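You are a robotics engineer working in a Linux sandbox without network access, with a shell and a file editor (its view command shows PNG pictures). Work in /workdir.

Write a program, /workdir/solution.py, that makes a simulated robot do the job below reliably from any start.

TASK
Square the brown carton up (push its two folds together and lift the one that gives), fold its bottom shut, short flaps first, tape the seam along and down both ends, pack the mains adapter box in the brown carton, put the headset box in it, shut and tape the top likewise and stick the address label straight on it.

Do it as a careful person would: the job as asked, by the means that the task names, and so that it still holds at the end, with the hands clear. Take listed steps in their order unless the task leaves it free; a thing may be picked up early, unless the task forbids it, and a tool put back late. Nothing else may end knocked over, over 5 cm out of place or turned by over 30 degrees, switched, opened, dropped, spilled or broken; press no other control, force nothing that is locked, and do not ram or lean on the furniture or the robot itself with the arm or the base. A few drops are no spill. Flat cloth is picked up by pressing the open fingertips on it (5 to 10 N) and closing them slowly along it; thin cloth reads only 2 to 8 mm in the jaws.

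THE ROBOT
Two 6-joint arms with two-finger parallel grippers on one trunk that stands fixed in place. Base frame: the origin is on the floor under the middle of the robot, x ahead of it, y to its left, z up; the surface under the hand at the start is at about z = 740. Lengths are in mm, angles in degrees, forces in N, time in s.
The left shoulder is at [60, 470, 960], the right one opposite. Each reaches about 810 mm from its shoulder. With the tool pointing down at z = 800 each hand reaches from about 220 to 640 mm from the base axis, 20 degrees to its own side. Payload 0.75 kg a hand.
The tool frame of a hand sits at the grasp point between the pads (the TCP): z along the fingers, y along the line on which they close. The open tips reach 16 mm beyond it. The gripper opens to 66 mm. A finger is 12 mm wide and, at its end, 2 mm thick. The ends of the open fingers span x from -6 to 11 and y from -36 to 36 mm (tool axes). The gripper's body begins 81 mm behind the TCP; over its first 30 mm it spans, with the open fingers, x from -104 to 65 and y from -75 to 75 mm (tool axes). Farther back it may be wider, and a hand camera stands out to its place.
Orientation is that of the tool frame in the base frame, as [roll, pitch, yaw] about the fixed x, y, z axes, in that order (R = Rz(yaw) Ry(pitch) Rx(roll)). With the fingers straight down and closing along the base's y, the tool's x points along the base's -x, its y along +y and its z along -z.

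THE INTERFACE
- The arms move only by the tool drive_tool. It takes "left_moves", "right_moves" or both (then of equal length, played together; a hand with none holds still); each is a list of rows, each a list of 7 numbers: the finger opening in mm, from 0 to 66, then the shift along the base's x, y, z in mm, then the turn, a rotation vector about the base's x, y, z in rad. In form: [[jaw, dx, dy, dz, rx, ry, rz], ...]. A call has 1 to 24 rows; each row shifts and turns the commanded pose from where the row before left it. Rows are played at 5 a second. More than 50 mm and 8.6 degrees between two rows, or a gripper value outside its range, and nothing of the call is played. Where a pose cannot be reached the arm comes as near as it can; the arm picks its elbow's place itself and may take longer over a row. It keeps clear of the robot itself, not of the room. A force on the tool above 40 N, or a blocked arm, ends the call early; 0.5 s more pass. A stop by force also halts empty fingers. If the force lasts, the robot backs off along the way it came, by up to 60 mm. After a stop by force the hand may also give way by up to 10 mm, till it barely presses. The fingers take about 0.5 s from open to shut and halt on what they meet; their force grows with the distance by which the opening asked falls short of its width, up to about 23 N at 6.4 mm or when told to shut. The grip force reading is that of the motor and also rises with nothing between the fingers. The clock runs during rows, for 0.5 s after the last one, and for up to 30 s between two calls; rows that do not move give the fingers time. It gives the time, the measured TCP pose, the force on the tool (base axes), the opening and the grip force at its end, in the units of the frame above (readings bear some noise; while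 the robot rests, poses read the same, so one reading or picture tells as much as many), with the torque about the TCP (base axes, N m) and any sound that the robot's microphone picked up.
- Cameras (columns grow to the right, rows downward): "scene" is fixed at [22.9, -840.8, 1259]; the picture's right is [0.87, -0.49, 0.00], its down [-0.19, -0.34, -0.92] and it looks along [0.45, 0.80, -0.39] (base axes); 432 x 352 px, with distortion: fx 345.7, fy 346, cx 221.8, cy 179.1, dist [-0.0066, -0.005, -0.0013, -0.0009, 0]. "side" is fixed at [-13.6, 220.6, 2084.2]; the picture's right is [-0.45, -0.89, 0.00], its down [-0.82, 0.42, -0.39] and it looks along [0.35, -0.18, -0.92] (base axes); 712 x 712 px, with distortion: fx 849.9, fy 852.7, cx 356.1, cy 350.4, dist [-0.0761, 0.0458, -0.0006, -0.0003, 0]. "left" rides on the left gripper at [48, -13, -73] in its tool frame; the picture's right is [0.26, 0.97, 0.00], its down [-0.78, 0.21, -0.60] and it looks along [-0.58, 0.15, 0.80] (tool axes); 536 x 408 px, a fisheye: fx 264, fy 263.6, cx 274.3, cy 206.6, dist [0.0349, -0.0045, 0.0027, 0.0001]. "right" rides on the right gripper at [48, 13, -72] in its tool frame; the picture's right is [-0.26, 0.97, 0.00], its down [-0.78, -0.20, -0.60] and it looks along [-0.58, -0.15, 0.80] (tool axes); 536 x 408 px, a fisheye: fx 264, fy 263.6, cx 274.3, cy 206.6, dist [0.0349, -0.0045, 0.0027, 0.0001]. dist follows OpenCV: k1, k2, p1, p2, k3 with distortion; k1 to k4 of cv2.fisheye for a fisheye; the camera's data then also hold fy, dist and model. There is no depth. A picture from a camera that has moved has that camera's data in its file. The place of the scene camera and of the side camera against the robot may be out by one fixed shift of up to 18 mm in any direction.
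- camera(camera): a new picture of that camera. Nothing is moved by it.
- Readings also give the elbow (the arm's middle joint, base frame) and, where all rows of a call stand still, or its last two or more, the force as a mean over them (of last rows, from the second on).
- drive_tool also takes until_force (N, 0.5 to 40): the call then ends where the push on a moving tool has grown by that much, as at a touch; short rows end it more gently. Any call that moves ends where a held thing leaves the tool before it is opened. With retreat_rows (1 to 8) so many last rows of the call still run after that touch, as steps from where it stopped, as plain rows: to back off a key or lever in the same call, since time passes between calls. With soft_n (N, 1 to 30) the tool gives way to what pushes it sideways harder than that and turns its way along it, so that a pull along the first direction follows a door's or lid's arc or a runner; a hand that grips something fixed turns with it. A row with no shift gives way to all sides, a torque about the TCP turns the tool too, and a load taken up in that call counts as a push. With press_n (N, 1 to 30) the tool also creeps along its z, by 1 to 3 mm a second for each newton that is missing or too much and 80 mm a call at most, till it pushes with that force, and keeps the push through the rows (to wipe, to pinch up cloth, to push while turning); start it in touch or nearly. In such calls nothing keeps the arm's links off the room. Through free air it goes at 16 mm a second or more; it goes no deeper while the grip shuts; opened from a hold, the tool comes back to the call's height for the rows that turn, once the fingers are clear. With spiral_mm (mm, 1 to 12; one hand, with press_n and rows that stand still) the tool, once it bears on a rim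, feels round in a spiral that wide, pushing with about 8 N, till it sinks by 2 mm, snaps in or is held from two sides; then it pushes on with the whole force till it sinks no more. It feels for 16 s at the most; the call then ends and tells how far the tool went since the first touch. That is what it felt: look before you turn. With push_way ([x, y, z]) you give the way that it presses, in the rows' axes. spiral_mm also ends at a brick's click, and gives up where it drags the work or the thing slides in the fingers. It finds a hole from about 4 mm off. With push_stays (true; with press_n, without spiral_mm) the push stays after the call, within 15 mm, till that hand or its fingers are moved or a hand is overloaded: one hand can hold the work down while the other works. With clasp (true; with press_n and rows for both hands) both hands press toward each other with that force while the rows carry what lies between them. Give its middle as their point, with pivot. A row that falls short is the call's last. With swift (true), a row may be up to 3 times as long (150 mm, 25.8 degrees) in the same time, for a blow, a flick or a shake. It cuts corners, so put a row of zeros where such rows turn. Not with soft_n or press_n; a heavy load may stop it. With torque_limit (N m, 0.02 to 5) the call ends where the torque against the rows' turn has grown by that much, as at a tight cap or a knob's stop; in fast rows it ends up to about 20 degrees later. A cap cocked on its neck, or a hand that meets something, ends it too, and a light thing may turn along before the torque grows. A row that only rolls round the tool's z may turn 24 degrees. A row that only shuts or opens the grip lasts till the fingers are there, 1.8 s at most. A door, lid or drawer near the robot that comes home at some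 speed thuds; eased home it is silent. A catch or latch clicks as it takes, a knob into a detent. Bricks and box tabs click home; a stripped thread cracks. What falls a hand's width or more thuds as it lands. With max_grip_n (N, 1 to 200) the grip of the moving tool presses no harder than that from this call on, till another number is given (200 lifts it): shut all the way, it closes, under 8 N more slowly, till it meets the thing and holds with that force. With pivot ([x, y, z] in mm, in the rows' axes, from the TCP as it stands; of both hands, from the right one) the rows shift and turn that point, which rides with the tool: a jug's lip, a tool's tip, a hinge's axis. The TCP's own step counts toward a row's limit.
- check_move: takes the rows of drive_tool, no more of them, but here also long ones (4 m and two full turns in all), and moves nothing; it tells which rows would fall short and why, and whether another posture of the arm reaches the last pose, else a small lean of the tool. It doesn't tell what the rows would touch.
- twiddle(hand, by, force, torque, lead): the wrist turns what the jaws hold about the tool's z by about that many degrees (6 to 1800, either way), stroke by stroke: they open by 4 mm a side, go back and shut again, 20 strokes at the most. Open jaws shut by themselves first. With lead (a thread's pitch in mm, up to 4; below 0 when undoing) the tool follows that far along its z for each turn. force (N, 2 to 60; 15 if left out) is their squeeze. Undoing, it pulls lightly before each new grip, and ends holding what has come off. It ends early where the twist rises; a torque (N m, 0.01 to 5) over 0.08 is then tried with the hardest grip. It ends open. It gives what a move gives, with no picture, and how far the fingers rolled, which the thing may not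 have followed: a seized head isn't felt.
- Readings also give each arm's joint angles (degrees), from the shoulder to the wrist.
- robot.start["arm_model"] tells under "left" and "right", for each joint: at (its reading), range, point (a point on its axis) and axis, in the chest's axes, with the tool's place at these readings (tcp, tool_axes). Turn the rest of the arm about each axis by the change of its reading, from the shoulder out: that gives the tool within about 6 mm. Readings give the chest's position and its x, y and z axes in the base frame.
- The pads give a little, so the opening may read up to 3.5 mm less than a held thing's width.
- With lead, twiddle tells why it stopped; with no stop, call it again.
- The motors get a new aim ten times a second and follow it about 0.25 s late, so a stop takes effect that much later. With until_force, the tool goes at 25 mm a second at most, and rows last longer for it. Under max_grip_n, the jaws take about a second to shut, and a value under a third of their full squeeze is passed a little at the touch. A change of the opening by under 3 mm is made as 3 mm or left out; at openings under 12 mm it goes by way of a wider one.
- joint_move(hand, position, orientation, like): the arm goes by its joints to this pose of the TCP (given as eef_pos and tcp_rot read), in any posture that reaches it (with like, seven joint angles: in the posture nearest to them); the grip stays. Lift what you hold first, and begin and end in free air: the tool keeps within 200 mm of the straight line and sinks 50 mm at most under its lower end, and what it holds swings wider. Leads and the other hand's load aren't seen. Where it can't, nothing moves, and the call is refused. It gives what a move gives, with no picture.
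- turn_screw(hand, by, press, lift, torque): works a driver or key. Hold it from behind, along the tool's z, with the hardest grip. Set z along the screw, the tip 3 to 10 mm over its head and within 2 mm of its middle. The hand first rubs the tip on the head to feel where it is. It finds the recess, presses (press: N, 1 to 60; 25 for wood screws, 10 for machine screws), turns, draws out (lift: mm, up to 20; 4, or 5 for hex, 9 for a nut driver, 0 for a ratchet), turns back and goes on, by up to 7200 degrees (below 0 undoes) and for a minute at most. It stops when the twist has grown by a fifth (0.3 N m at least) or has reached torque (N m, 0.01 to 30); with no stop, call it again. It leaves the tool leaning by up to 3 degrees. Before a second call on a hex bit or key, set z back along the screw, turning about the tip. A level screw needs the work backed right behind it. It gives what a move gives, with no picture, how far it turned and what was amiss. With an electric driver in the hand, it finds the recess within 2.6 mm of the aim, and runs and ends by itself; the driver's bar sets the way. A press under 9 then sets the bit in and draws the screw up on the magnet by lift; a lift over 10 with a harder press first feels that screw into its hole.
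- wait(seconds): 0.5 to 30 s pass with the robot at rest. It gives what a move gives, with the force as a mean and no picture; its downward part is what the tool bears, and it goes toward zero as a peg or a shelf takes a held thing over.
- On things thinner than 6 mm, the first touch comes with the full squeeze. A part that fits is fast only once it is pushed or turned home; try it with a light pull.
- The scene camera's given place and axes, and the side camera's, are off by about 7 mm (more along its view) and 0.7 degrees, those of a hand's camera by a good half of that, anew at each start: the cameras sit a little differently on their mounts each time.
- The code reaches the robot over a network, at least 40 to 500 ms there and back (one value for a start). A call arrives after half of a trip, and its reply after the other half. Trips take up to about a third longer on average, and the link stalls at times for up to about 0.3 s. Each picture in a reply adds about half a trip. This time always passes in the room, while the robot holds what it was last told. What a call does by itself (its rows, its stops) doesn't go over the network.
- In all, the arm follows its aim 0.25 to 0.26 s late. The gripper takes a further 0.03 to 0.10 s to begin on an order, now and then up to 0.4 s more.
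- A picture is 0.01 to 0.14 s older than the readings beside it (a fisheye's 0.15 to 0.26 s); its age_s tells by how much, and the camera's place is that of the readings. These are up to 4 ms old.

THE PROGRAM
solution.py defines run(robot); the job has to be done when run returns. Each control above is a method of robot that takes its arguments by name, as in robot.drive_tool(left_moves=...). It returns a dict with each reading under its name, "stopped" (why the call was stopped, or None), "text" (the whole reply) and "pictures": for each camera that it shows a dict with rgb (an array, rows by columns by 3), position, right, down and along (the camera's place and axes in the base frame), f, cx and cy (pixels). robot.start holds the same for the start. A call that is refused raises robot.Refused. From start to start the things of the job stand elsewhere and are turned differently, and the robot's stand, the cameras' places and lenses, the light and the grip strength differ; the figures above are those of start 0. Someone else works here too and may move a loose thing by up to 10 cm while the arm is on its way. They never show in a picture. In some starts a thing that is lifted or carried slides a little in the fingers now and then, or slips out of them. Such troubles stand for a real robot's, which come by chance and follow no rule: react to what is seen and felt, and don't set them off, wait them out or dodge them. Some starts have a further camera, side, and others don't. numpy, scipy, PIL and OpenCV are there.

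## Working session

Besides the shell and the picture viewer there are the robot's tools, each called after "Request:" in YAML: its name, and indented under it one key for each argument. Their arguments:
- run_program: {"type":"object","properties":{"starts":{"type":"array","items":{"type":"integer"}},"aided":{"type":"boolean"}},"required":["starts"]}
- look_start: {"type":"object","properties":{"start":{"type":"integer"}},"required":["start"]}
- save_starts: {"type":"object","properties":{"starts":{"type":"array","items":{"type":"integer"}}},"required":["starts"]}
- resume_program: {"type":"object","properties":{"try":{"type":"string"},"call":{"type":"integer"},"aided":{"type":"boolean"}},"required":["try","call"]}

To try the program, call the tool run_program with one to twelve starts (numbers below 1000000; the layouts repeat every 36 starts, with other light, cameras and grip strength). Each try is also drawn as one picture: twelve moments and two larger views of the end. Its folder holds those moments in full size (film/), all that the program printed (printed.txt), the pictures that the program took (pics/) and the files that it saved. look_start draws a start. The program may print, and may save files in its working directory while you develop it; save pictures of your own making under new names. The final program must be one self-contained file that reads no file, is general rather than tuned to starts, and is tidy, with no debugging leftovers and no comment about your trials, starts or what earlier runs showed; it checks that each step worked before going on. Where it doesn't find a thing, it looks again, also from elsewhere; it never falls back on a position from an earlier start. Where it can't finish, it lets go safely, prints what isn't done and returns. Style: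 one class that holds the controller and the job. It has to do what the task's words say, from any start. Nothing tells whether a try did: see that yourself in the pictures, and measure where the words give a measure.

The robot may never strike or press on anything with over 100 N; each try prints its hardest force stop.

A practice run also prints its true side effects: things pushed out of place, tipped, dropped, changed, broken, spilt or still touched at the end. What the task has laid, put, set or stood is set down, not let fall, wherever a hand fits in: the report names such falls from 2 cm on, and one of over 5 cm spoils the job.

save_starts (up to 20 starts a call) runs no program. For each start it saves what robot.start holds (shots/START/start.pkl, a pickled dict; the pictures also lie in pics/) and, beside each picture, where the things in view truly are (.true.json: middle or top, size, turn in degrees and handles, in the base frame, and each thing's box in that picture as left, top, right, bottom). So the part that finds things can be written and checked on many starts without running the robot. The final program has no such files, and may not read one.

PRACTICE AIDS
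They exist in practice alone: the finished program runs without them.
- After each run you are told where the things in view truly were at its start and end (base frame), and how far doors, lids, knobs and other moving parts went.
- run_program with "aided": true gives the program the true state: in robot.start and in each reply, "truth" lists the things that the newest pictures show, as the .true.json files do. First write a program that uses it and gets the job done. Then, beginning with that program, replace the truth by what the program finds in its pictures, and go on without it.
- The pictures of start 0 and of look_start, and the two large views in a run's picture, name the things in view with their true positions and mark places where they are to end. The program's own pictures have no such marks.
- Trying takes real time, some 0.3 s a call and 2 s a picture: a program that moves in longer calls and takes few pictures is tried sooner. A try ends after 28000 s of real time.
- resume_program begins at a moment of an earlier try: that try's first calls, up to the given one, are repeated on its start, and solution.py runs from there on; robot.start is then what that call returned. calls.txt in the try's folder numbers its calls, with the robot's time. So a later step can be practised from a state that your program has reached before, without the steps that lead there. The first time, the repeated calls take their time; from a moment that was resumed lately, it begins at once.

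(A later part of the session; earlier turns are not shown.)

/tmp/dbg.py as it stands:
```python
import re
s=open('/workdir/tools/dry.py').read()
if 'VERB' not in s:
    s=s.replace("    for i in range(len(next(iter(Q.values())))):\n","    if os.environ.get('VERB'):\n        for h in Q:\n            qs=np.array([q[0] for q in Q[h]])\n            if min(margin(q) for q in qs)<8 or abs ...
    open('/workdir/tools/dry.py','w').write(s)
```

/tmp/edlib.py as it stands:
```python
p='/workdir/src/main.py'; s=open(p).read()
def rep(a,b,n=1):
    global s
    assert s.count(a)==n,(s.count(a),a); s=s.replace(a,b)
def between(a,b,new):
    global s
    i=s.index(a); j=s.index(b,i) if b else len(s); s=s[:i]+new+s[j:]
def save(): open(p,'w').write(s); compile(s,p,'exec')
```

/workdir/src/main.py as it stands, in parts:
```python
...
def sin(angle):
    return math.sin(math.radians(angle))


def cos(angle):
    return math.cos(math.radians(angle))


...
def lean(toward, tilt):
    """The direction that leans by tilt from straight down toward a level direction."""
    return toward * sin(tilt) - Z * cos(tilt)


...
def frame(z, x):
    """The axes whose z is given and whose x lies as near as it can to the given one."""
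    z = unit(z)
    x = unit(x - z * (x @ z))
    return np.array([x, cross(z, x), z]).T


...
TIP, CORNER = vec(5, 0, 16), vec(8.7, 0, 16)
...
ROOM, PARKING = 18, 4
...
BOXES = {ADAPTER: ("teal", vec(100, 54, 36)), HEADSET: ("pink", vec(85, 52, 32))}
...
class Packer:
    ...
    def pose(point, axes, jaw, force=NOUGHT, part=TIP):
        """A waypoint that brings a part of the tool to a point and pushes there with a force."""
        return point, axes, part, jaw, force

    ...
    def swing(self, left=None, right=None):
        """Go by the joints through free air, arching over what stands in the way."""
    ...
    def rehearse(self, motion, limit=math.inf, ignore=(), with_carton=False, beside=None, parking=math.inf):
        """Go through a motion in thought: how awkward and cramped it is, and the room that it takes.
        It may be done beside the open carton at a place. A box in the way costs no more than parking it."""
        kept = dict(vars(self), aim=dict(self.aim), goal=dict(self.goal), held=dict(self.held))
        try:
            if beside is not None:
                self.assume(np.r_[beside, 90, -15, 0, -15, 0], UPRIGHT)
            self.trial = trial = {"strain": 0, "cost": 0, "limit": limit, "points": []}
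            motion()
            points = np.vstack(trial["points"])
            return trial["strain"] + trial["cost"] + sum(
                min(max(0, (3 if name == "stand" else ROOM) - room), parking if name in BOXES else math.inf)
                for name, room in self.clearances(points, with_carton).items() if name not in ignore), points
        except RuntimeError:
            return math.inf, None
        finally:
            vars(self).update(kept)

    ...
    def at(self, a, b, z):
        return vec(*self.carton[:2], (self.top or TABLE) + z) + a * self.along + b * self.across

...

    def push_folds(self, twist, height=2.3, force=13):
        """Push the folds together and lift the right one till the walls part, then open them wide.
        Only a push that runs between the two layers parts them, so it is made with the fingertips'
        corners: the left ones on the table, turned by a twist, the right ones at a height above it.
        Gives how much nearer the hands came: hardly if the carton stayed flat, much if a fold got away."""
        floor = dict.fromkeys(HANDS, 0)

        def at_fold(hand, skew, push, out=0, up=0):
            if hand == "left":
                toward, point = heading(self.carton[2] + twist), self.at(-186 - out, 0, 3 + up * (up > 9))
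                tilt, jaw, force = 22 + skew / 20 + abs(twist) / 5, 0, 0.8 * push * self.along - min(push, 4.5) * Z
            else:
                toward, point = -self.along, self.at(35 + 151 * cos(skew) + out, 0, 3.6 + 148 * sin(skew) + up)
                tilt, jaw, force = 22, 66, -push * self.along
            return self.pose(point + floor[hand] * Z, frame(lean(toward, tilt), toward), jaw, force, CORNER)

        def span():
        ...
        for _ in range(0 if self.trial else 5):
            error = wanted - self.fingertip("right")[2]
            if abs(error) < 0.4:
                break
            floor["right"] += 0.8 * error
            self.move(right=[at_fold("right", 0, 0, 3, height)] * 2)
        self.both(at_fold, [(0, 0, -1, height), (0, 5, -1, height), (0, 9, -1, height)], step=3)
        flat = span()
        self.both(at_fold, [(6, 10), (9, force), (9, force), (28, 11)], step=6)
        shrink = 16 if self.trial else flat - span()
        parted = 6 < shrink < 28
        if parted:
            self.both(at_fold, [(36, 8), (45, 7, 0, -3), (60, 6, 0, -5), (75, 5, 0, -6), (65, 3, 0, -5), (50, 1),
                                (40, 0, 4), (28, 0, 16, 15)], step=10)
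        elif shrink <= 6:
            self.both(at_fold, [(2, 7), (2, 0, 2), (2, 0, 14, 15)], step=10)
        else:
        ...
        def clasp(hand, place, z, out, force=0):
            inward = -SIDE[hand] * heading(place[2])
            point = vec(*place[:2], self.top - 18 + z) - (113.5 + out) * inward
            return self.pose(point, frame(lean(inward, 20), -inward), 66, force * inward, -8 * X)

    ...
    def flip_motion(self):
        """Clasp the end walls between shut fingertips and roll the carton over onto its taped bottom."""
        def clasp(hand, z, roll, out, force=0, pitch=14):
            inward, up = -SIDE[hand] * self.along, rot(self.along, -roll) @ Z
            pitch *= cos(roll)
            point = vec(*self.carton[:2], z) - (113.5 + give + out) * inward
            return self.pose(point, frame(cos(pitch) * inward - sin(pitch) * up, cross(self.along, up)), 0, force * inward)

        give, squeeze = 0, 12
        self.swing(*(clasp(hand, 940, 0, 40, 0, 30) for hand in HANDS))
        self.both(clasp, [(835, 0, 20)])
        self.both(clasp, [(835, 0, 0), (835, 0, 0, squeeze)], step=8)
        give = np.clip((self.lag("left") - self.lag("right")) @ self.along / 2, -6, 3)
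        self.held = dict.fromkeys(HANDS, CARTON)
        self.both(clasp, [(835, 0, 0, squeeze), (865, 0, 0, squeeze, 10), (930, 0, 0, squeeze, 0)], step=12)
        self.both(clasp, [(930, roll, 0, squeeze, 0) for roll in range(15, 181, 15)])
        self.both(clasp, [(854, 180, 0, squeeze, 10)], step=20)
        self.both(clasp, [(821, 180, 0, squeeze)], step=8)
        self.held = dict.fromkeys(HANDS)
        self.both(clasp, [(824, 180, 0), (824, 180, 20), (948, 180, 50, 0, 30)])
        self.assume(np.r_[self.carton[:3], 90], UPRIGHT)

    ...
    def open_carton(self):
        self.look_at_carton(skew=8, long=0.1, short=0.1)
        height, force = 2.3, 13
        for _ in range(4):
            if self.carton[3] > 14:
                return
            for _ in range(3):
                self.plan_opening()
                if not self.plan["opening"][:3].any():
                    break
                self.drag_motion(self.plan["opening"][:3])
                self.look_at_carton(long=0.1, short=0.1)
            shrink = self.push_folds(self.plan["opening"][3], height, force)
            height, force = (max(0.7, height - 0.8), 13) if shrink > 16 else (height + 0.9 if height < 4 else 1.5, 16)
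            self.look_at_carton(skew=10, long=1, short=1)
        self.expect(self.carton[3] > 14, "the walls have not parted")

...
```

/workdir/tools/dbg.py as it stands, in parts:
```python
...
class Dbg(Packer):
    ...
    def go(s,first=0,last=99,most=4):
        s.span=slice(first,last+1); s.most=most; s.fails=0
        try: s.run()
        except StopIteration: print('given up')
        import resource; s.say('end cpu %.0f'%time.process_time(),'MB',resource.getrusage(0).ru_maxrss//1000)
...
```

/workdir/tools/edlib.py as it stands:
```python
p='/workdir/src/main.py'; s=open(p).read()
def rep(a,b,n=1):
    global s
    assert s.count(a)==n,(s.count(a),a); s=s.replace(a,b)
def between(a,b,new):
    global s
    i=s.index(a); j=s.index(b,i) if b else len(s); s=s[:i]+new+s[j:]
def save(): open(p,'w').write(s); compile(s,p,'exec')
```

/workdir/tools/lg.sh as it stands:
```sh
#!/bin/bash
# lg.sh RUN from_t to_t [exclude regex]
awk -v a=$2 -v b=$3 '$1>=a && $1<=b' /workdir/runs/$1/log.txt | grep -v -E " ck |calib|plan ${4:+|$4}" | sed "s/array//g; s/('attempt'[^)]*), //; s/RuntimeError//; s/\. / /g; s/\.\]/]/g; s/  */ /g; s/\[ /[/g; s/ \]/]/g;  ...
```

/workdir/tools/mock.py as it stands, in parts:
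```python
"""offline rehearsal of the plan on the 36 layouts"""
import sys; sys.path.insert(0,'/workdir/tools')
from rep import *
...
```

Request:
resume_program:
  try: "091_start78"
  call: 100
  aided: true

```text
start 78: the program ran to its end; ended at 208 s after 2 calls; force stops 0; side effects: none; picture: runs/092_start78/film.png
truly, at the start (base frame, mm): brown carton middle [446.0, -60.0, 742.0], turned -84.0 degrees; mains adapter box middle [310.0, 222.0, 758.0], turned -129.0 degrees; brown carton inside top [401.0, -65.0, 818.0], turned -84.0 degrees; headset box middle [339.0, 109.0, 756.0], turned 15.0 degrees; address label middle [471.0, 153.0, 815.0], turned -108.0 degrees; label feeder middle [495.0, 145.0, 777.0], turned -108.0 degrees; brown carton left bottom flap middle [358.0, -34.0, 748.0], turned to 0.0 degrees (shut 90.0, open 0.0); brown carton front bottom flap middle [357.0, -69.0, 742.0], turned to 0.0 degrees (shut 90.0, open 0.0); brown carton left wall middle [442.0, -26.0, 748.0], turned to 2.0 degrees (shut 90.0, open 0.0); brown carton back bottom flap middle [372.0, -218.0, 751.0], turned to 0.0 degrees (shut 90.0, open 0.0); brown carton back wall middle [460.0, -210.0, 751.0], turned to 178.0 degrees (shut 90.0, open 0.0); brown carton left top flap middle [527.0, -17.0, 748.0], turned to 0.0 degrees (shut 90.0, open 0.0); brown carton front top flap middle [534.0, -52.0, 742.0], turned to 0.0 degrees (shut 90.0, open 0.0); brown carton back top flap middle [549.0, -201.0, 751.0], turned to 0.0 degrees (shut 90.0, open 0.0); blue tape gun middle [372.0, -422.0, 769.0], turned 10.0 degrees; leaflet middle [745.0, -6.0, 873.0], turned -96.0 degrees
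truly, at the end (base frame, mm): brown carton middle [285.0, -32.0, 742.0], turned -91.0 degrees; mains adapter box middle [359.0, 302.0, 758.0], turned -25.0 degrees; brown carton inside top [240.0, -31.0, 818.0], turned -91.0 degrees; headset box middle [262.0, 339.0, 756.0], turned -25.0 degrees; address label middle [471.0, 153.0, 815.0], turned -108.0 degrees; brown carton right bottom flap middle [195.0, -215.0, 744.0], turned to -0.0 degrees (shut 90.0, open 0.0); brown carton back bottom flap middle [192.0, -179.0, 751.0], turned to 0.4 degrees (shut 90.0, open 0.0); brown carton right wall middle [280.0, -217.0, 744.0], turned to 2.0 degrees (shut 90.0, open 0.0); brown carton back wall middle [281.0, -182.0, 751.0], turned to 178.0 degrees (shut 90.0, open 0.0); brown carton back top flap middle [370.0, -184.0, 751.0], turned to 0.0 degrees (shut 90.0, open 0.0); brown carton right top flap middle [365.0, -219.0, 744.0], turned to -0.0 degrees (shut 90.0, open 0.0); brown carton front top flap middle [374.0, -34.0, 742.0], turned to 0.1 degrees (shut 90.0, open 0.0); blue tape gun middle [372.0, -422.0, 769.0], turned 10.0 degrees; brown carton left top flap middle [371.0, 1.0, 748.0], turned to 0.0 degrees (shut 90.0, open 0.0); brown carton left wall middle [286.0, 3.0, 748.0], turned to 2.0 degrees (shut 90.0, open 0.0); brown carton front bottom flap middle [196.0, -30.0, 742.0], turned to 1.1 degrees (shut 90.0, open 0.0)
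truly, parts that move: brown carton left bottom flap turns from 90 (shut) to 0 (open) degrees: 0 at the start, -1.1 to 0 on the way, -1.1 at the end; brown carton front bottom flap turns from 90 (shut) to 0 (open) degrees: 0 at the start, 0 to 1.1 on the way, 1.1 at the end; brown carton left wall turns from 90 (shut) to 0 (open) degrees: 2 at the start, 2 to 2 on the way, 2 at the end; brown carton back bottom flap turns from 90 (shut) to 0 (open) degrees: 0 at the start, 0 to 0.6 on the way, 0.4 at the end; brown carton back wall turns from 90 (shut) to 0 (open) degrees: 178 at the start, 178 to 178 on the way, 178 at the end; brown carton left top flap turns from 90 (shut) to 0 (open) degrees: 0 at the start, 0 to 0 on the way, 0 at the end; brown carton front top flap turns from 90 (shut) to 0 (open) degrees: 0 at the start, 0 to 0.1 on the way, 0.1 at the end; brown carton back top flap turns from 90 (shut) to 0 (open) degrees: 0 at the start, 0 to 0 on the way, 0 at the end
FAIL open the carton RuntimeError('a move was cut short (left hand out of reach, approached as far as the arm can)')
given up
```

Request:
resume_program:
  try: "091_start78"
  call: 49
  aided: true

```text
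start 78: the program ran to its end; ended at 252 s after 126 calls; force stops 0; side effects: none; picture: runs/093_start78/film.png
truly, at the start (base frame, mm): brown carton middle [446.0, -60.0, 742.0], turned -84.0 degrees; mains adapter box middle [310.0, 222.0, 758.0], turned -129.0 degrees; brown carton inside top [401.0, -65.0, 818.0], turned -84.0 degrees; headset box middle [339.0, 109.0, 756.0], turned 15.0 degrees; address label middle [471.0, 153.0, 815.0], turned -108.0 degrees; label feeder middle [495.0, 145.0, 777.0], turned -108.0 degrees; brown carton left bottom flap middle [358.0, -34.0, 748.0], turned to 0.0 degrees (shut 90.0, open 0.0); brown carton front bottom flap middle [357.0, -69.0, 742.0], turned to 0.0 degrees (shut 90.0, open 0.0); brown carton left wall middle [442.0, -26.0, 748.0], turned to 2.0 degrees (shut 90.0, open 0.0); brown carton back bottom flap middle [372.0, -218.0, 751.0], turned to 0.0 degrees (shut 90.0, open 0.0); brown carton back wall middle [460.0, -210.0, 751.0], turned to 178.0 degrees (shut 90.0, open 0.0); brown carton left top flap middle [527.0, -17.0, 748.0], turned to 0.0 degrees (shut 90.0, open 0.0); brown carton front top flap middle [534.0, -52.0, 742.0], turned to 0.0 degrees (shut 90.0, open 0.0); brown carton back top flap middle [549.0, -201.0, 751.0], turned to 0.0 degrees (shut 90.0, open 0.0); blue tape gun middle [372.0, -422.0, 769.0], turned 10.0 degrees; leaflet middle [745.0, -6.0, 873.0], turned -96.0 degrees
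truly, at the end (base frame, mm): brown carton middle [318.0, -36.0, 742.0], turned -92.0 degrees; mains adapter box middle [359.0, 302.0, 758.0], turned -25.0 degrees; brown carton inside top [273.0, -34.0, 818.0], turned -92.0 degrees; headset box middle [262.0, 339.0, 756.0], turned -25.0 degrees; address label middle [471.0, 153.0, 815.0], turned -108.0 degrees; brown carton back wall middle [314.0, -174.0, 804.0], turned to 157.2 degrees (shut 90.0, open 0.0); brown carton back bottom flap middle [225.0, -171.0, 803.0], turned to 0.5 degrees (shut 90.0, open 0.0); brown carton right wall middle [313.0, -216.0, 771.0], turned to 22.8 degrees (shut 90.0, open 0.0); brown carton back top flap middle [403.0, -176.0, 804.0], turned to 0.0 degrees (shut 90.0, open 0.0); brown carton right bottom flap middle [228.0, -213.0, 771.0], turned to -0.1 degrees (shut 90.0, open 0.0); brown carton right top flap middle [398.0, -218.0, 771.0], turned to 0.1 degrees (shut 90.0, open 0.0); blue tape gun middle [372.0, -422.0, 769.0], turned 10.0 degrees; label feeder middle [495.0, 145.0, 777.0], turned -108.0 degrees; brown carton left wall middle [319.0, 6.0, 775.0], turned to 22.8 degrees (shut 90.0, open 0.0); brown carton left bottom flap middle [234.0, 9.0, 775.0], turned to -0.8 degrees (shut 90.0, open 0.0); brown carton left top flap middle [404.0, 4.0, 775.0], turned to 0.0 degrees (shut 90.0, open 0.0)
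truly, parts that move: brown carton left bottom flap turns from 90 (shut) to 0 (open) degrees: 0 at the start, -0.9 to 0 on the way, -0.8 at the end; brown carton front bottom flap turns from 90 (shut) to 0 (open) degrees: 0 at the start, 0 to 1.1 on the way, 1.1 at the end; brown carton left wall turns from 90 (shut) to 0 (open) degrees: 2 at the start, 2 to 29.8 on the way, 22.8 at the end; brown carton back bottom flap turns from 90 (shut) to 0 (open) degrees: 0 at the start, 0 to 0.5 on the way, 0.5 at the end; brown carton back wall turns from 90 (shut) to 0 (open) degrees: 178 at the start, 150.2 to 178 on the way, 157.2 at the end; brown carton left top flap turns from 90 (shut) to 0 (open) degrees: 0 at the start, 0 to 0 on the way, 0 at the end; brown carton front top flap turns from 90 (shut) to 0 (open) degrees: 0 at the start, 0 to 0.2 on the way, 0.2 at the end; brown carton back top flap turns from 90 (shut) to 0 (open) degrees: 0 at the start, 0 to 0 on the way, 0 at the end
The job is done.
```

```bash
cd /workdir; W=170 tools/lg.sh 093_start78 150 260 "find|glance"; ls runs/093_start78 | tr '\n' ' ' | cut -c1-900
```

```text
 160 L885 l tip[-204 0 110] lag[2 -1 1] F[0 1 2] g0.0 | r tip[204 0 112] lag[-1 0 0] F[-2 0 4] g65.9 
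 163 L887 l tip[-202 -1 15] lag[2 -1 0] F[-2 -4 4] g0.0 | r tip[201 -1 17] lag[-1 1 -1] F[-1 1 3] g65.9 
 164 L889 l tip[-199 0 4] lag[1 -2 -3] F[-8 -7 14] g0.0 | r tip[198 0 3] lag[0 0 -2] F[5 -4 11] g65.9 
 165 L892 l tip[-198 1 4] lag[0 -3 -4] F[-7 -7 13] g0.0 | r tip[198 0 3] lag[1 0 -4] F[13 -6 24] g65.9 
 167 L895 l tip[-194 0 4] lag[2 -1 -1] F[-4 -5 5] g0.0 | r tip[192 0 5] lag[1 0 -1] F[3 -2 2] g65.9 
 168 L902 r tip[191 2 6] lag[2 -2 -1] F[2 -2 3] g65.9 
 169 L902 r tip[191 1 4] lag[2 -1 -1] F[3 -2 5] g65.9 
 170 L902 r tip[190 0 5] lag[2 0 -1] F[1 -1 -2] g65.9 
 172 L903 l tip[-190 1 4] lag[3 -2 -1] F[-12 -4 8] g0.0 | r tip[184 0 6] lag[5 0 -2] F[7 -1 -4] g65.9 
 172 PEEK 87 pre  [323.0, -21.0, 743.0] [306.0, -170.0, 751.0] 2.0
 173 L905 l tip[-190 1 4] lag[1 -3 -1] F[-3 5 4] g0.0 | r tip[184 2 10] lag[5 -2 -3] F[4 2 -6] g65.9 
 173 PEEK 91 (2, 10)  [323.0, -21.0, 744.0] [305.0, -170.0, 754.0] 2.0
 175 L905 l tip[-190 1 4] lag[1 -2 -1] F[-2 5 4] g0.0 | r tip[184 3 15] lag[5 -3 -3] F[4 4 -6] g65.9 
 175 PEEK 95 (4, 10) tilt 1 [323.0, -22.0, 745.0] [305.0, -170.0, 757.0] 2.0
 176 L905 l tip[-190 1 4] lag[1 -2 -1] F[-3 3 4] g0.0 | r tip[183 2 20] lag[5 -2 -3] F[4 2 -6] g65.9 
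 176 PEEK 99 (6, 10) tilt 2 [323.0, -22.0, 747.0] [306.0, -170.0, 761.0] 2.0
 177 L905 l tip[-190 0 4] lag[1 -1 -1] F[-6 5 0] g0.0 | r tip[183 2 27] lag[4 -2 -2] F[10 -1 -6] g65.9 
 177 PEEK 103 (9, 13) tilt 2 [322.0, -22.0, 747.0] [305.0, -170.0, 769.0] lw5 5.1
 179 L905 l tip[-178 -13 5] lag[-11 11 -2] F[1 2 0] g0.0 | r tip[171 1 48] lag[14 -1 -8] F[1 0 -4] g65.9 
 179 PEEK 107 (15, 13)  [318.0, -33.0, 743.0] [314.0, -183.0, 751.0] 2.0
 181 L905 l tip[-177 -11 6] lag[-12 10 -3] F[1 1 -1] g0.0 | r tip[167 2 61] lag[13 -2 -6] F[1 0 -5] g65.9 
 181 PEEK 111 (21, 12)  [318.0, -36.0, 742.0] [314.0, -186.0, 751.0] 2.0
 183 L905 l tip[-177 -9 7] lag[-12 8 -4] F[4 2 0] g0.0 | r tip[161 3 78] lag[11 -3 -7] F[0 1 -5] g65.9 
 183 PEEK 115 (28, 11)  [318.0, -36.0, 742.0] [314.0, -186.0, 751.0] 2.0
 185 L914 l tip[-205 0 19] lag[0 -1 -1] F[3 4 -6] g0.0 | r tip[188 0 86] lag[0 0 0] F[-4 3 -3] g65.9 
 186 L915 l tip[-221 2 133] lag[2 -3 0] F[-1 -1 -4] g0.0 | r tip[210 2 183] lag[0 -2 0] F[0 0 -4] g65.9 
 186 push_folds [317.1 -107.7 -92.3] z746  
 194 look [316 -108 -91 2 0 0 0 -0] err [-1.3 -0.8 0.8] z746 fit (265, 0.99)
 194 opening [0 0 0 25] {'tape ': 1, 'stand': 8}
 211 L885 l tip[-204 0 110] lag[1 -1 1] F[1 2 4] g0.0 | r tip[204 1 113] lag[0 -1 -1] F[0 0 2] g65.9 
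 214 L887 l tip[-201 -1 14] lag[1 -1 1] F[-4 -3 5] g0.0 | r tip[199 -1 18] lag[1 1 -2] F[0 0 3] g65.9 
 216 L889 l tip[-198 0 5] lag[0 -1 -4] F[-14 -9 16] g0.0 | r tip[198 1 3] lag[1 -1 -2] F[4 -5 12] g65.9 
 217 L892 l tip[-198 0 4] lag[0 -2 -4] F[-14 -9 15] g0.0 | r tip[197 1 3] lag[1 -1 -4] F[9 -6 22] g65.9 
 219 L895 l tip[-194 0 4] lag[2 -1 -1] F[-9 -4 7] g0.0 | r tip[191 2 5] lag[1 -2 -1] F[1 -2 1] g65.9 
 220 L902 r tip[191 2 5] lag[1 -2 -1] F[1 -2 4] g65.9 
 222 L903 l tip[-189 1 4] lag[2 -2 -1] F[-12 -2 11] g0.0 | r tip[185 0 5] lag[3 0 -1] F[8 -2 -3] g65.9 
 222 PEEK 137 pre  [319.0, -33.0, 743.0] [315.0, -183.0, 751.0] 2.0
 223 L905 l tip[-189 1 5] lag[0 -2 -1] F[-4 3 3] g0.0 | r tip[185 1 10] lag[4 -1 -3] F[6 5 -5] g65.9 
 223 PEEK 141 (2, 10)  [319.0, -33.0, 744.0] [316.0, -183.0, 754.0] 2.0
 224 L905 l tip[-189 1 5] lag[0 -3 -1] F[-1 5 1] g0.0 | r tip[185 2 15] lag[4 -2 -3] F[5 5 -7] g65.9 
 224 PEEK 145 (4, 10) tilt 1 [319.0, -33.0, 746.0] [316.0, -183.0, 758.0] 2.0
 225 L905 l tip[-189 1 4] lag[0 -2 -1] F[-1 5 1] g0.0 | r tip[185 1 21] lag[4 -1 -3] F[5 3 -6] g65.9 
 225 PEEK 149 (6, 10) tilt 2 [319.0, -33.0, 747.0] [316.0, -183.0, 761.0] 2.0
 227 L905 l tip[-189 0 4] lag[1 -2 -1] F[-5 3 -1] g0.0 | r tip[184 2 28] lag[3 -2 -3] F[9 0 -6] g65.9 
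 227 PEEK 153 (9, 13) tilt 3 [319.0, -33.0, 749.0] [315.0, -182.0, 767.0] 2.0
 228 L905 l tip[-188 -1 5] lag[-1 -1 -1] F[-6 4 -1] g0.0 | r tip[183 3 43] lag[1 -3 -3] F[12 -2 -5] g65.9 
 228 PEEK 157 (15, 13) tilt 3 [317.0, -34.0, 750.0] [314.0, -181.0, 781.0] lw7 7.0
 230 L905 l tip[-188 -1 5] lag[0 0 -1] F[-4 3 1] g0.0 | r tip[178 3 58] lag[1 -3 -3] F[12 0 -6] g65.9 
 230 PEEK 161 (21, 12) tilt 1 [318.0, -34.0, 745.0] [314.0, -174.0, 802.0] lw20 20.2
 232 L905 l tip[-188 -1 5] lag[-1 0 -2] F[-3 1 0] g0.0 | r tip[168 1 75] lag[4 -1 -4] F[7 0 -5] g65.9 
 232 PEEK 165 (28, 11) tilt 1 [318.0, -35.0, 743.0] [314.0, -166.0, 820.0] lw30 29.8
 239 L909 l tip[-206 -1 18] lag[1 0 0] F[5 3 -6] g0.0 | r tip[188 -1 86] lag[0 1 1] F[-2 1 3] g65.9 
 241 L915 l tip[-221 -3 133] lag[2 1 0] F[0 -1 -5] g0.0 | r tip[210 1 183] lag[0 -1 0] F[-1 0 -5] g65.9 
 241 push_folds [317.1 -101.7 -92.3] z773  lw23 
 249 look [316 -102 -91 23 0 -0 0 -0] err [-1.5 -0.3 0.9] z773 lw23 fit (202, 0.93)
 252 end cpu 38 MB 121
calls.txt ck_2.pkl film film.png log.txt p085_right.jpg p086_left.jpg p089_right.jpg p090_left.jpg p093_right.jpg p094_left.jpg p097_right.jpg p098_left.jpg p101_right.jpg p102_left.jpg p105_right.jpg p106_left.jpg p109_right.jpg p110_left.jpg p113_right.jpg p114_left.jpg p135_right.jpg p136_left.jpg p139_right.jpg p140_left.jpg p143_right.jpg p144_left.jpg p147_right.jpg p148_left.jpg p151_right.jpg p152_left.jpg p155_right.jpg p156_left.jpg p159_right.jpg p160_left.jpg p163_right.jpg p164_left.jpg pics printed.txt s057_drag_motion_scene.jpg s066_drag_motion_scene.jpg s117_push_folds_scene.jpg s168_push_folds_scene.jpg solution.py v015.pkl v016.pkl v017.pkl v018.pkl v019.pkl v020.pkl v021.pkl v022.pkl v023.pkl v024.pkl v025.pkl v026.pkl v027.pkl v028.pkl 
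```

```bash
cd /workdir; cat > /tmp/e2.py <<'EOF'
import sys; sys.path.insert(0,'/workdir/tools')
from edlib import *
rep("def push_folds(self, twist, height=2.3, force=13):","def push_folds(self, twist, height=2.6, force=19):")
rep("""                tilt, jaw, force = 22 + skew / 20 + abs(twist) / 5, 0, 0.8 * push * self.along - min(push, 4.5) * Z
            else:
                toward, point = -self.along, self.at(35 + 151 * cos(skew) + out, 0, 3.6 + 148 * sin(skew) + up)
                tilt, jaw, force = 22, 66, -push * self.along
            return self.pose(point + floor[hand] * Z, frame(lean(toward, tilt), toward), jaw, force, CORNER)
""","""                tilt, jaw = 22 + skew / 20 + abs(twist) / 5, 0
                load = max(0.8 * push, push - 2.5) * self.along - min(push, 4.5) * Z
            else:
                toward, point = -self.along, self.at(35 + 151 * cos(skew) + out, 0, 3.6 + 148 * sin(skew) + up)
                tilt, jaw, load = 22, 66, -push * self.along
            return self.pose(point + floor[hand] * Z, frame(lean(toward, tilt), toward), jaw, load, CORNER)
""")
rep("[(6, 10), (9, force), (9, force), (28, 11)], step=6)","[(4, 11), (5, force), (5, force), (10, force), (16, 0.75 * force), (28, 11)], step=6)")
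rep("height, force = 2.3, 13","height, force = 2.6, 19")
rep("(max(0.7, height - 0.8), 13) if shrink > 16 else (height + 0.9 if height < 4 else 1.5, 16)","(max(0.7, height - 0.8), 19) if shrink > 16 else (height + 0.9 if height < 4 else 1.5, 22)")
rep("""                min(max(0, (3 if name == "stand" else ROOM) - room), parking if name in BOXES else math.inf)
""","""                min(max(0, 3 * (3 - room) if name == "stand" else ROOM - room), parking if name in BOXES else math.inf)
""")
rep("""        give, squeeze = 0, 12
        self.swing(*(clasp(hand, 940""","""        give, squeeze = 0, 12
        self.swing(*(clasp(hand, 940""")
save()
EOF
python3 /tmp/e2.py; cat > solution.py <<'EOF'
import sys; sys.path.insert(0,'/workdir/tools')
from dbg import *
def run(robot):
    d=Dbg(robot,2400); d.trace=('push_folds','drag_motion','fold_long_flaps','tape_motion','fold_short_flaps','stand_motion','square_motion','lay_label','pull_label','flip_motion','carry_motion','pack_motion','take_box','take_gun','put_gun_back','splay_motion'); d.pics=('tape_motion',); d.go(most=5)
EOF
cp solution.py tools/stub.py; cat tools/mall.sh; (timeout 200 python3 tools/mock.py 14 35 0 > /tmp/m1.txt &  timeout 200 python3 tools/mock.py 6 13 21 > /tmp/m2.txt; wait); cat /tmp/m1.txt /tmp/m2.txt
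```

```text
export OMP_NUM_THREADS=1; cd /workdir; (timeout 560 python3 tools/mock.py $(seq 0 17) > /tmp/m1 2>&1 & timeout 560 python3 tools/mock.py $(seq 18 35) > /tmp/m2 2>&1; wait); cat /tmp/m1 /tmp/m2
14 28s bo340,-95,-48 !8{addr: 14} pa340,-70,-82 !9 op0,0,0,25 !19{stan: -2} to340,-145,-52 !6 st355,-60 !27{addr: 11, stan: -1} P400,220,-47 TAKEmP387,124,-84,0,0 P500,220,-47 TAKEhP270,43,-12,0,0
35 27s bo340,-95,-48 pa340,-70,-82 !16{addr: 13} op0,0,-30,0 !5{tape: 14} to370,-95,-48 st355,-30 P340,360,-47 TAKEmP240,166,102,0,0 P280,280,-47 TAKEhP332,241,84,-18,24 !15{addr: 3}
0 7s bo345,-95,-48 pa345,-70,-82 op-80,0,0,0 to375,-95,-48 st360,-150 P300,300,-69 TAKEmP308,115,-89,0,0
6 36s bo340,-95,-48 pa340,-40,-82 !11 op-120,0,0,0 !26{tape: 0} to370,-95,-48 st340,-30 !13{tape: 9} P360,300,-47 TAKEmP309,222,-129,0,0 P420,360,-25 TAKEhP339,109,15,0,0
13 14s bo359,-70,-44 pa359,-40,-90 !8 op0,40,0,0 to374,-95,-48 st374,-30 P660,240,-69 !6 TAKEmP336,41,-72,0,0 P520,40,63 !37{addr: 6}
21 21s bo340,-95,-48 pa340,-70,-82 op-80,40,-30,0 !5{stan: 3} to370,-95,-48 st355,-120 P340,320,-3 TAKEmP267,100,-167,0,0 P580,320,-3 TAKEhP315,214,-37,0,12
```

Request:
run_program:
  starts: [78,72,93,95,107,103,130,145,147,148,149,157]
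  aided: true

```text
start 78: the program ran to its end; ended at 1188 s after 593 calls; force stops 0; side effects: none; picture: runs/094_start78/film.png
truly, at the start (base frame, mm): brown carton middle [446.0, -60.0, 742.0], turned -84.0 degrees; mains adapter box middle [310.0, 222.0, 758.0], turned -129.0 degrees; brown carton inside top [401.0, -65.0, 818.0], turned -84.0 degrees; headset box middle [339.0, 109.0, 756.0], turned 15.0 degrees; address label middle [471.0, 153.0, 815.0], turned -108.0 degrees; label feeder middle [495.0, 145.0, 777.0], turned -108.0 degrees; brown carton left bottom flap middle [358.0, -34.0, 748.0], turned to 0.0 degrees (shut 90.0, open 0.0); brown carton front bottom flap middle [357.0, -69.0, 742.0], turned to 0.0 degrees (shut 90.0, open 0.0); brown carton left wall middle [442.0, -26.0, 748.0], turned to 2.0 degrees (shut 90.0, open 0.0); brown carton back bottom flap middle [372.0, -218.0, 751.0], turned to 0.0 degrees (shut 90.0, open 0.0); brown carton back wall middle [460.0, -210.0, 751.0], turned to 178.0 degrees (shut 90.0, open 0.0); brown carton left top flap middle [527.0, -17.0, 748.0], turned to 0.0 degrees (shut 90.0, open 0.0); brown carton front top flap middle [534.0, -52.0, 742.0], turned to 0.0 degrees (shut 90.0, open 0.0); brown carton back top flap middle [549.0, -201.0, 751.0], turned to 0.0 degrees (shut 90.0, open 0.0); blue tape gun middle [372.0, -422.0, 769.0], turned 10.0 degrees; leaflet middle [745.0, -6.0, 873.0], turned -96.0 degrees
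truly, at the end (base frame, mm): brown carton middle [432.0, -47.0, 792.0], turned -44.0 degrees; mains adapter box middle [411.0, -133.0, 765.0], turned 135.0 degrees; brown carton inside top [379.0, -102.0, 748.0], turned -44.0 degrees; headset box middle [336.0, -59.0, 763.0], turned -42.0 degrees; address label middle [360.0, -123.0, 845.0], turned -134.0 degrees; brown carton back top flap middle [350.0, -128.0, 843.0], turned to 90.2 degrees (shut 90.0, open 0.0); brown carton right top flap middle [432.0, -151.0, 839.0], turned to 89.9 degrees (shut 90.0, open 0.0); brown carton back wall middle [323.0, -155.0, 792.0], turned to 88.5 degrees (shut 90.0, open 0.0); blue tape gun middle [390.0, -418.0, 769.0], turned 14.0 degrees; brown carton front top flap middle [406.0, -74.0, 843.0], turned to 90.2 degrees (shut 90.0, open 0.0); brown carton right wall middle [459.0, -178.0, 792.0], turned to 91.5 degrees (shut 90.0, open 0.0); brown carton left top flap middle [324.0, -51.0, 839.0], turned to 89.9 degrees (shut 90.0, open 0.0); brown carton back bottom flap middle [350.0, -128.0, 742.0], turned to 90.0 degrees (shut 90.0, open 0.0); brown carton right bottom flap middle [432.0, -151.0, 745.0], turned to 89.7 degrees (shut 90.0, open 0.0); label feeder middle [495.0, 145.0, 777.0], turned -108.0 degrees; brown carton left wall middle [297.0, -24.0, 792.0], turned to 91.5 degrees (shut 90.0, open 0.0)
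truly, parts that move: brown carton left bottom flap turns from 90 (shut) to 0 (open) degrees: 0 at the start, -1.1 to 104.3 on the way, 89.7 at the end; brown carton front bottom flap turns from 90 (shut) to 0 (open) degrees: 0 at the start, -11.9 to 90.3 on the way, 90 at the end; brown carton left wall turns from 90 (shut) to 0 (open) degrees: 2 at the start, 2 to 135 on the way, 91.5 at the end; brown carton back bottom flap turns from 90 (shut) to 0 (open) degrees: 0 at the start, 0 to 90.3 on the way, 90 at the end; brown carton back wall turns from 90 (shut) to 0 (open) degrees: 178 at the start, 45 to 178 on the way, 88.5 at the end; brown carton left top flap turns from 90 (shut) to 0 (open) degrees: 0 at the start, 0 to 103.8 on the way, 89.9 at the end; brown carton front top flap turns from 90 (shut) to 0 (open) degrees: 0 at the start, -10.5 to 90.3 on the way, 90.2 at the end; brown carton back top flap turns from 90 (shut) to 0 (open) degrees: 0 at the start, -21.1 to 90.3 on the way, 90.2 at the end
FAIL make room RuntimeError('a move was cut short (stopped in row 10 (left hand): the held thing left the tool; the commanded pose is n
FAIL pack the headset box RuntimeError('a move was cut short (stopped in row 5 (left hand): the held thing left the tool; the commanded pose is no
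The job is done.

start 72: the program ran to its end; ended at 801 s after 453 calls; force stops 0; side effects: none; picture: runs/094_start72/film.png
truly, at the start (base frame, mm): brown carton middle [471.0, -62.0, 742.0], turned -88.0 degrees; mains adapter box middle [308.0, 115.0, 758.0], turned 91.0 degrees; brown carton inside top [427.0, -63.0, 818.0], turned -88.0 degrees; headset box middle [404.0, 240.0, 756.0], turned 153.0 degrees; address label middle [583.0, 140.0, 815.0], turned -76.0 degrees; brown carton front bottom flap middle [383.0, -65.0, 742.0], turned to 0.0 degrees (shut 90.0, open 0.0); brown carton left bottom flap middle [385.0, -30.0, 748.0], turned to 0.0 degrees (shut 90.0, open 0.0); brown carton back bottom flap middle [389.0, -215.0, 751.0], turned to 0.0 degrees (shut 90.0, open 0.0); brown carton right bottom flap middle [394.0, -250.0, 744.0], turned to -0.0 degrees (shut 90.0, open 0.0); brown carton left wall middle [470.0, -27.0, 748.0], turned to 2.0 degrees (shut 90.0, open 0.0); brown carton back wall middle [478.0, -211.0, 751.0], turned to 178.0 degrees (shut 90.0, open 0.0); label feeder middle [608.0, 146.0, 777.0], turned -76.0 degrees; brown carton right wall middle [479.0, -247.0, 744.0], turned to 2.0 degrees (shut 90.0, open 0.0); brown carton left top flap middle [555.0, -23.0, 748.0], turned to 0.0 degrees (shut 90.0, open 0.0); brown carton front top flap middle [560.0, -58.0, 742.0], turned to 0.0 degrees (shut 90.0, open 0.0); brown carton back top flap middle [566.0, -208.0, 751.0], turned to 0.0 degrees (shut 90.0, open 0.0)
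truly, at the end (base frame, mm): brown carton middle [442.0, -39.0, 792.0], turned -45.0 degrees; mains adapter box middle [417.0, -121.0, 765.0], turned 129.0 degrees; headset box middle [342.0, -46.0, 763.0], turned 136.0 degrees; address label middle [359.0, -108.0, 845.0], turned -136.0 degrees; brown carton back top flap middle [356.0, -117.0, 843.0], turned to 90.2 degrees (shut 90.0, open 0.0); brown carton right top flap middle [438.0, -143.0, 839.0], turned to 89.9 degrees (shut 90.0, open 0.0); brown carton back wall middle [329.0, -144.0, 792.0], turned to 88.1 degrees (shut 90.0, open 0.0); brown carton right wall middle [464.0, -171.0, 792.0], turned to 91.9 degrees (shut 90.0, open 0.0); brown carton front top flap middle [415.0, -66.0, 843.0], turned to 90.2 degrees (shut 90.0, open 0.0); brown carton left top flap middle [333.0, -40.0, 839.0], turned to 89.9 degrees (shut 90.0, open 0.0); brown carton back bottom flap middle [356.0, -117.0, 742.0], turned to 90.0 degrees (shut 90.0, open 0.0); brown carton left wall middle [307.0, -12.0, 792.0], turned to 91.9 degrees (shut 90.0, open 0.0); brown carton left bottom flap middle [333.0, -40.0, 745.0], turned to 89.7 degrees (shut 90.0, open 0.0); brown carton front bottom flap middle [415.0, -66.0, 742.0], turned to 90.0 degrees (shut 90.0, open 0.0); blue tape gun middle [527.0, -515.0, 769.0], turned 7.0 degrees; label feeder middle [608.0, 146.0, 777.0], turned -76.0 degrees
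truly, parts that move: brown carton front bottom flap turns from 90 (shut) to 0 (open) degrees: 0 at the start, -11.3 to 90.3 on the way, 90 at the end; brown carton left bottom flap turns from 90 (shut) to 0 (open) degrees: 0 at the start, -0.4 to 101.3 on the way, 89.7 at the end; brown carton back bottom flap turns from 90 (shut) to 0 (open) degrees: 0 at the start, -0.8 to 90.3 on the way, 90 at the end; brown carton right bottom flap turns from 90 (shut) to 0 (open) degrees: -0 at the start, -0.1 to 105.3 on the way, 89.7 at the end; brown carton left wall turns from 90 (shut) to 0 (open) degrees: 2 at the start, 2 to 131.3 on the way, 91.9 at the end; brown carton back wall turns from 90 (shut) to 0 (open) degrees: 178 at the start, 48.7 to 178 on the way, 88.1 at the end; brown carton right wall turns from 90 (shut) to 0 (open) degrees: 2 at the start, 2 to 131.3 on the way, 91.9 at the end; brown carton left top flap turns from 90 (shut) to 0 (open) degrees: 0 at the start, -0.5 to 102.9 on the way, 89.9 at the end
The job is done.

start 93: the program ran to its end; ended at 867 s after 447 calls; force stops 0; side effects: none; picture: runs/094_start93/film.png
truly, at the start (base frame, mm): brown carton middle [332.0, -115.0, 742.0], turned -52.0 degrees; mains adapter box middle [267.0, 100.0, 758.0], turned 13.0 degrees; brown carton inside top [297.0, -142.0, 818.0], turned -52.0 degrees; headset box middle [315.0, 214.0, 756.0], turned 143.0 degrees; address label middle [446.0, 229.0, 815.0], turned -109.0 degrees; brown carton back wall middle [425.0, -232.0, 751.0], turned to 178.0 degrees (shut 90.0, open 0.0); brown carton right wall middle [447.0, -260.0, 744.0], turned to 2.0 degrees (shut 90.0, open 0.0); brown carton back bottom flap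 middle [355.0, -287.0, 751.0], turned to 0.0 degrees (shut 90.0, open 0.0); brown carton back top flap middle [495.0, -177.0, 751.0], turned to 0.0 degrees (shut 90.0, open 0.0); brown carton right bottom flap middle [380.0, -312.0, 744.0], turned to -0.0 degrees (shut 90.0, open 0.0); brown carton right top flap middle [513.0, -207.0, 744.0], turned to -0.0 degrees (shut 90.0, open 0.0); brown carton front bottom flap middle [262.0, -170.0, 742.0], turned to 0.0 degrees (shut 90.0, open 0.0); brown carton left wall middle [310.0, -87.0, 748.0], turned to 2.0 degrees (shut 90.0, open 0.0); brown carton front top flap middle [401.0, -59.0, 742.0], turned to 0.0 degrees (shut 90.0, open 0.0); brown carton left bottom flap middle [243.0, -140.0, 748.0], turned to 0.0 degrees (shut 90.0, open 0.0); brown carton left top flap middle [377.0, -34.0, 748.0], turned to 0.0 degrees (shut 90.0, open 0.0)
truly, at the end (base frame, mm): brown carton middle [431.0, -41.0, 792.0], turned -44.0 degrees; mains adapter box middle [408.0, -126.0, 765.0], turned 135.0 degrees; brown carton inside top [378.0, -96.0, 748.0], turned -44.0 degrees; headset box middle [330.0, -54.0, 763.0], turned 139.0 degrees; address label middle [358.0, -108.0, 845.0], turned -133.0 degrees; brown carton back top flap middle [352.0, -125.0, 843.0], turned to 90.2 degrees (shut 90.0, open 0.0); brown carton right top flap middle [431.0, -148.0, 839.0], turned to 89.9 degrees (shut 90.0, open 0.0); brown carton back wall middle [325.0, -152.0, 792.0], turned to 90.5 degrees (shut 90.0, open 0.0); brown carton right wall middle [459.0, -174.0, 792.0], turned to 89.5 degrees (shut 90.0, open 0.0); brown carton front top flap middle [404.0, -68.0, 843.0], turned to 90.2 degrees (shut 90.0, open 0.0); brown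 carton left top flap middle [325.0, -45.0, 839.0], turned to 89.9 degrees (shut 90.0, open 0.0); label feeder middle [471.0, 220.0, 777.0], turned -109.0 degrees; brown carton back bottom flap middle [352.0, -125.0, 742.0], turned to 90.0 degrees (shut 90.0, open 0.0); brown carton left wall middle [297.0, -19.0, 792.0], turned to 89.5 degrees (shut 90.0, open 0.0); brown carton left bottom flap middle [325.0, -45.0, 745.0], turned to 89.7 degrees (shut 90.0, open 0.0); brown carton front bottom flap middle [404.0, -68.0, 742.0], turned to 90.0 degrees (shut 90.0, open 0.0)
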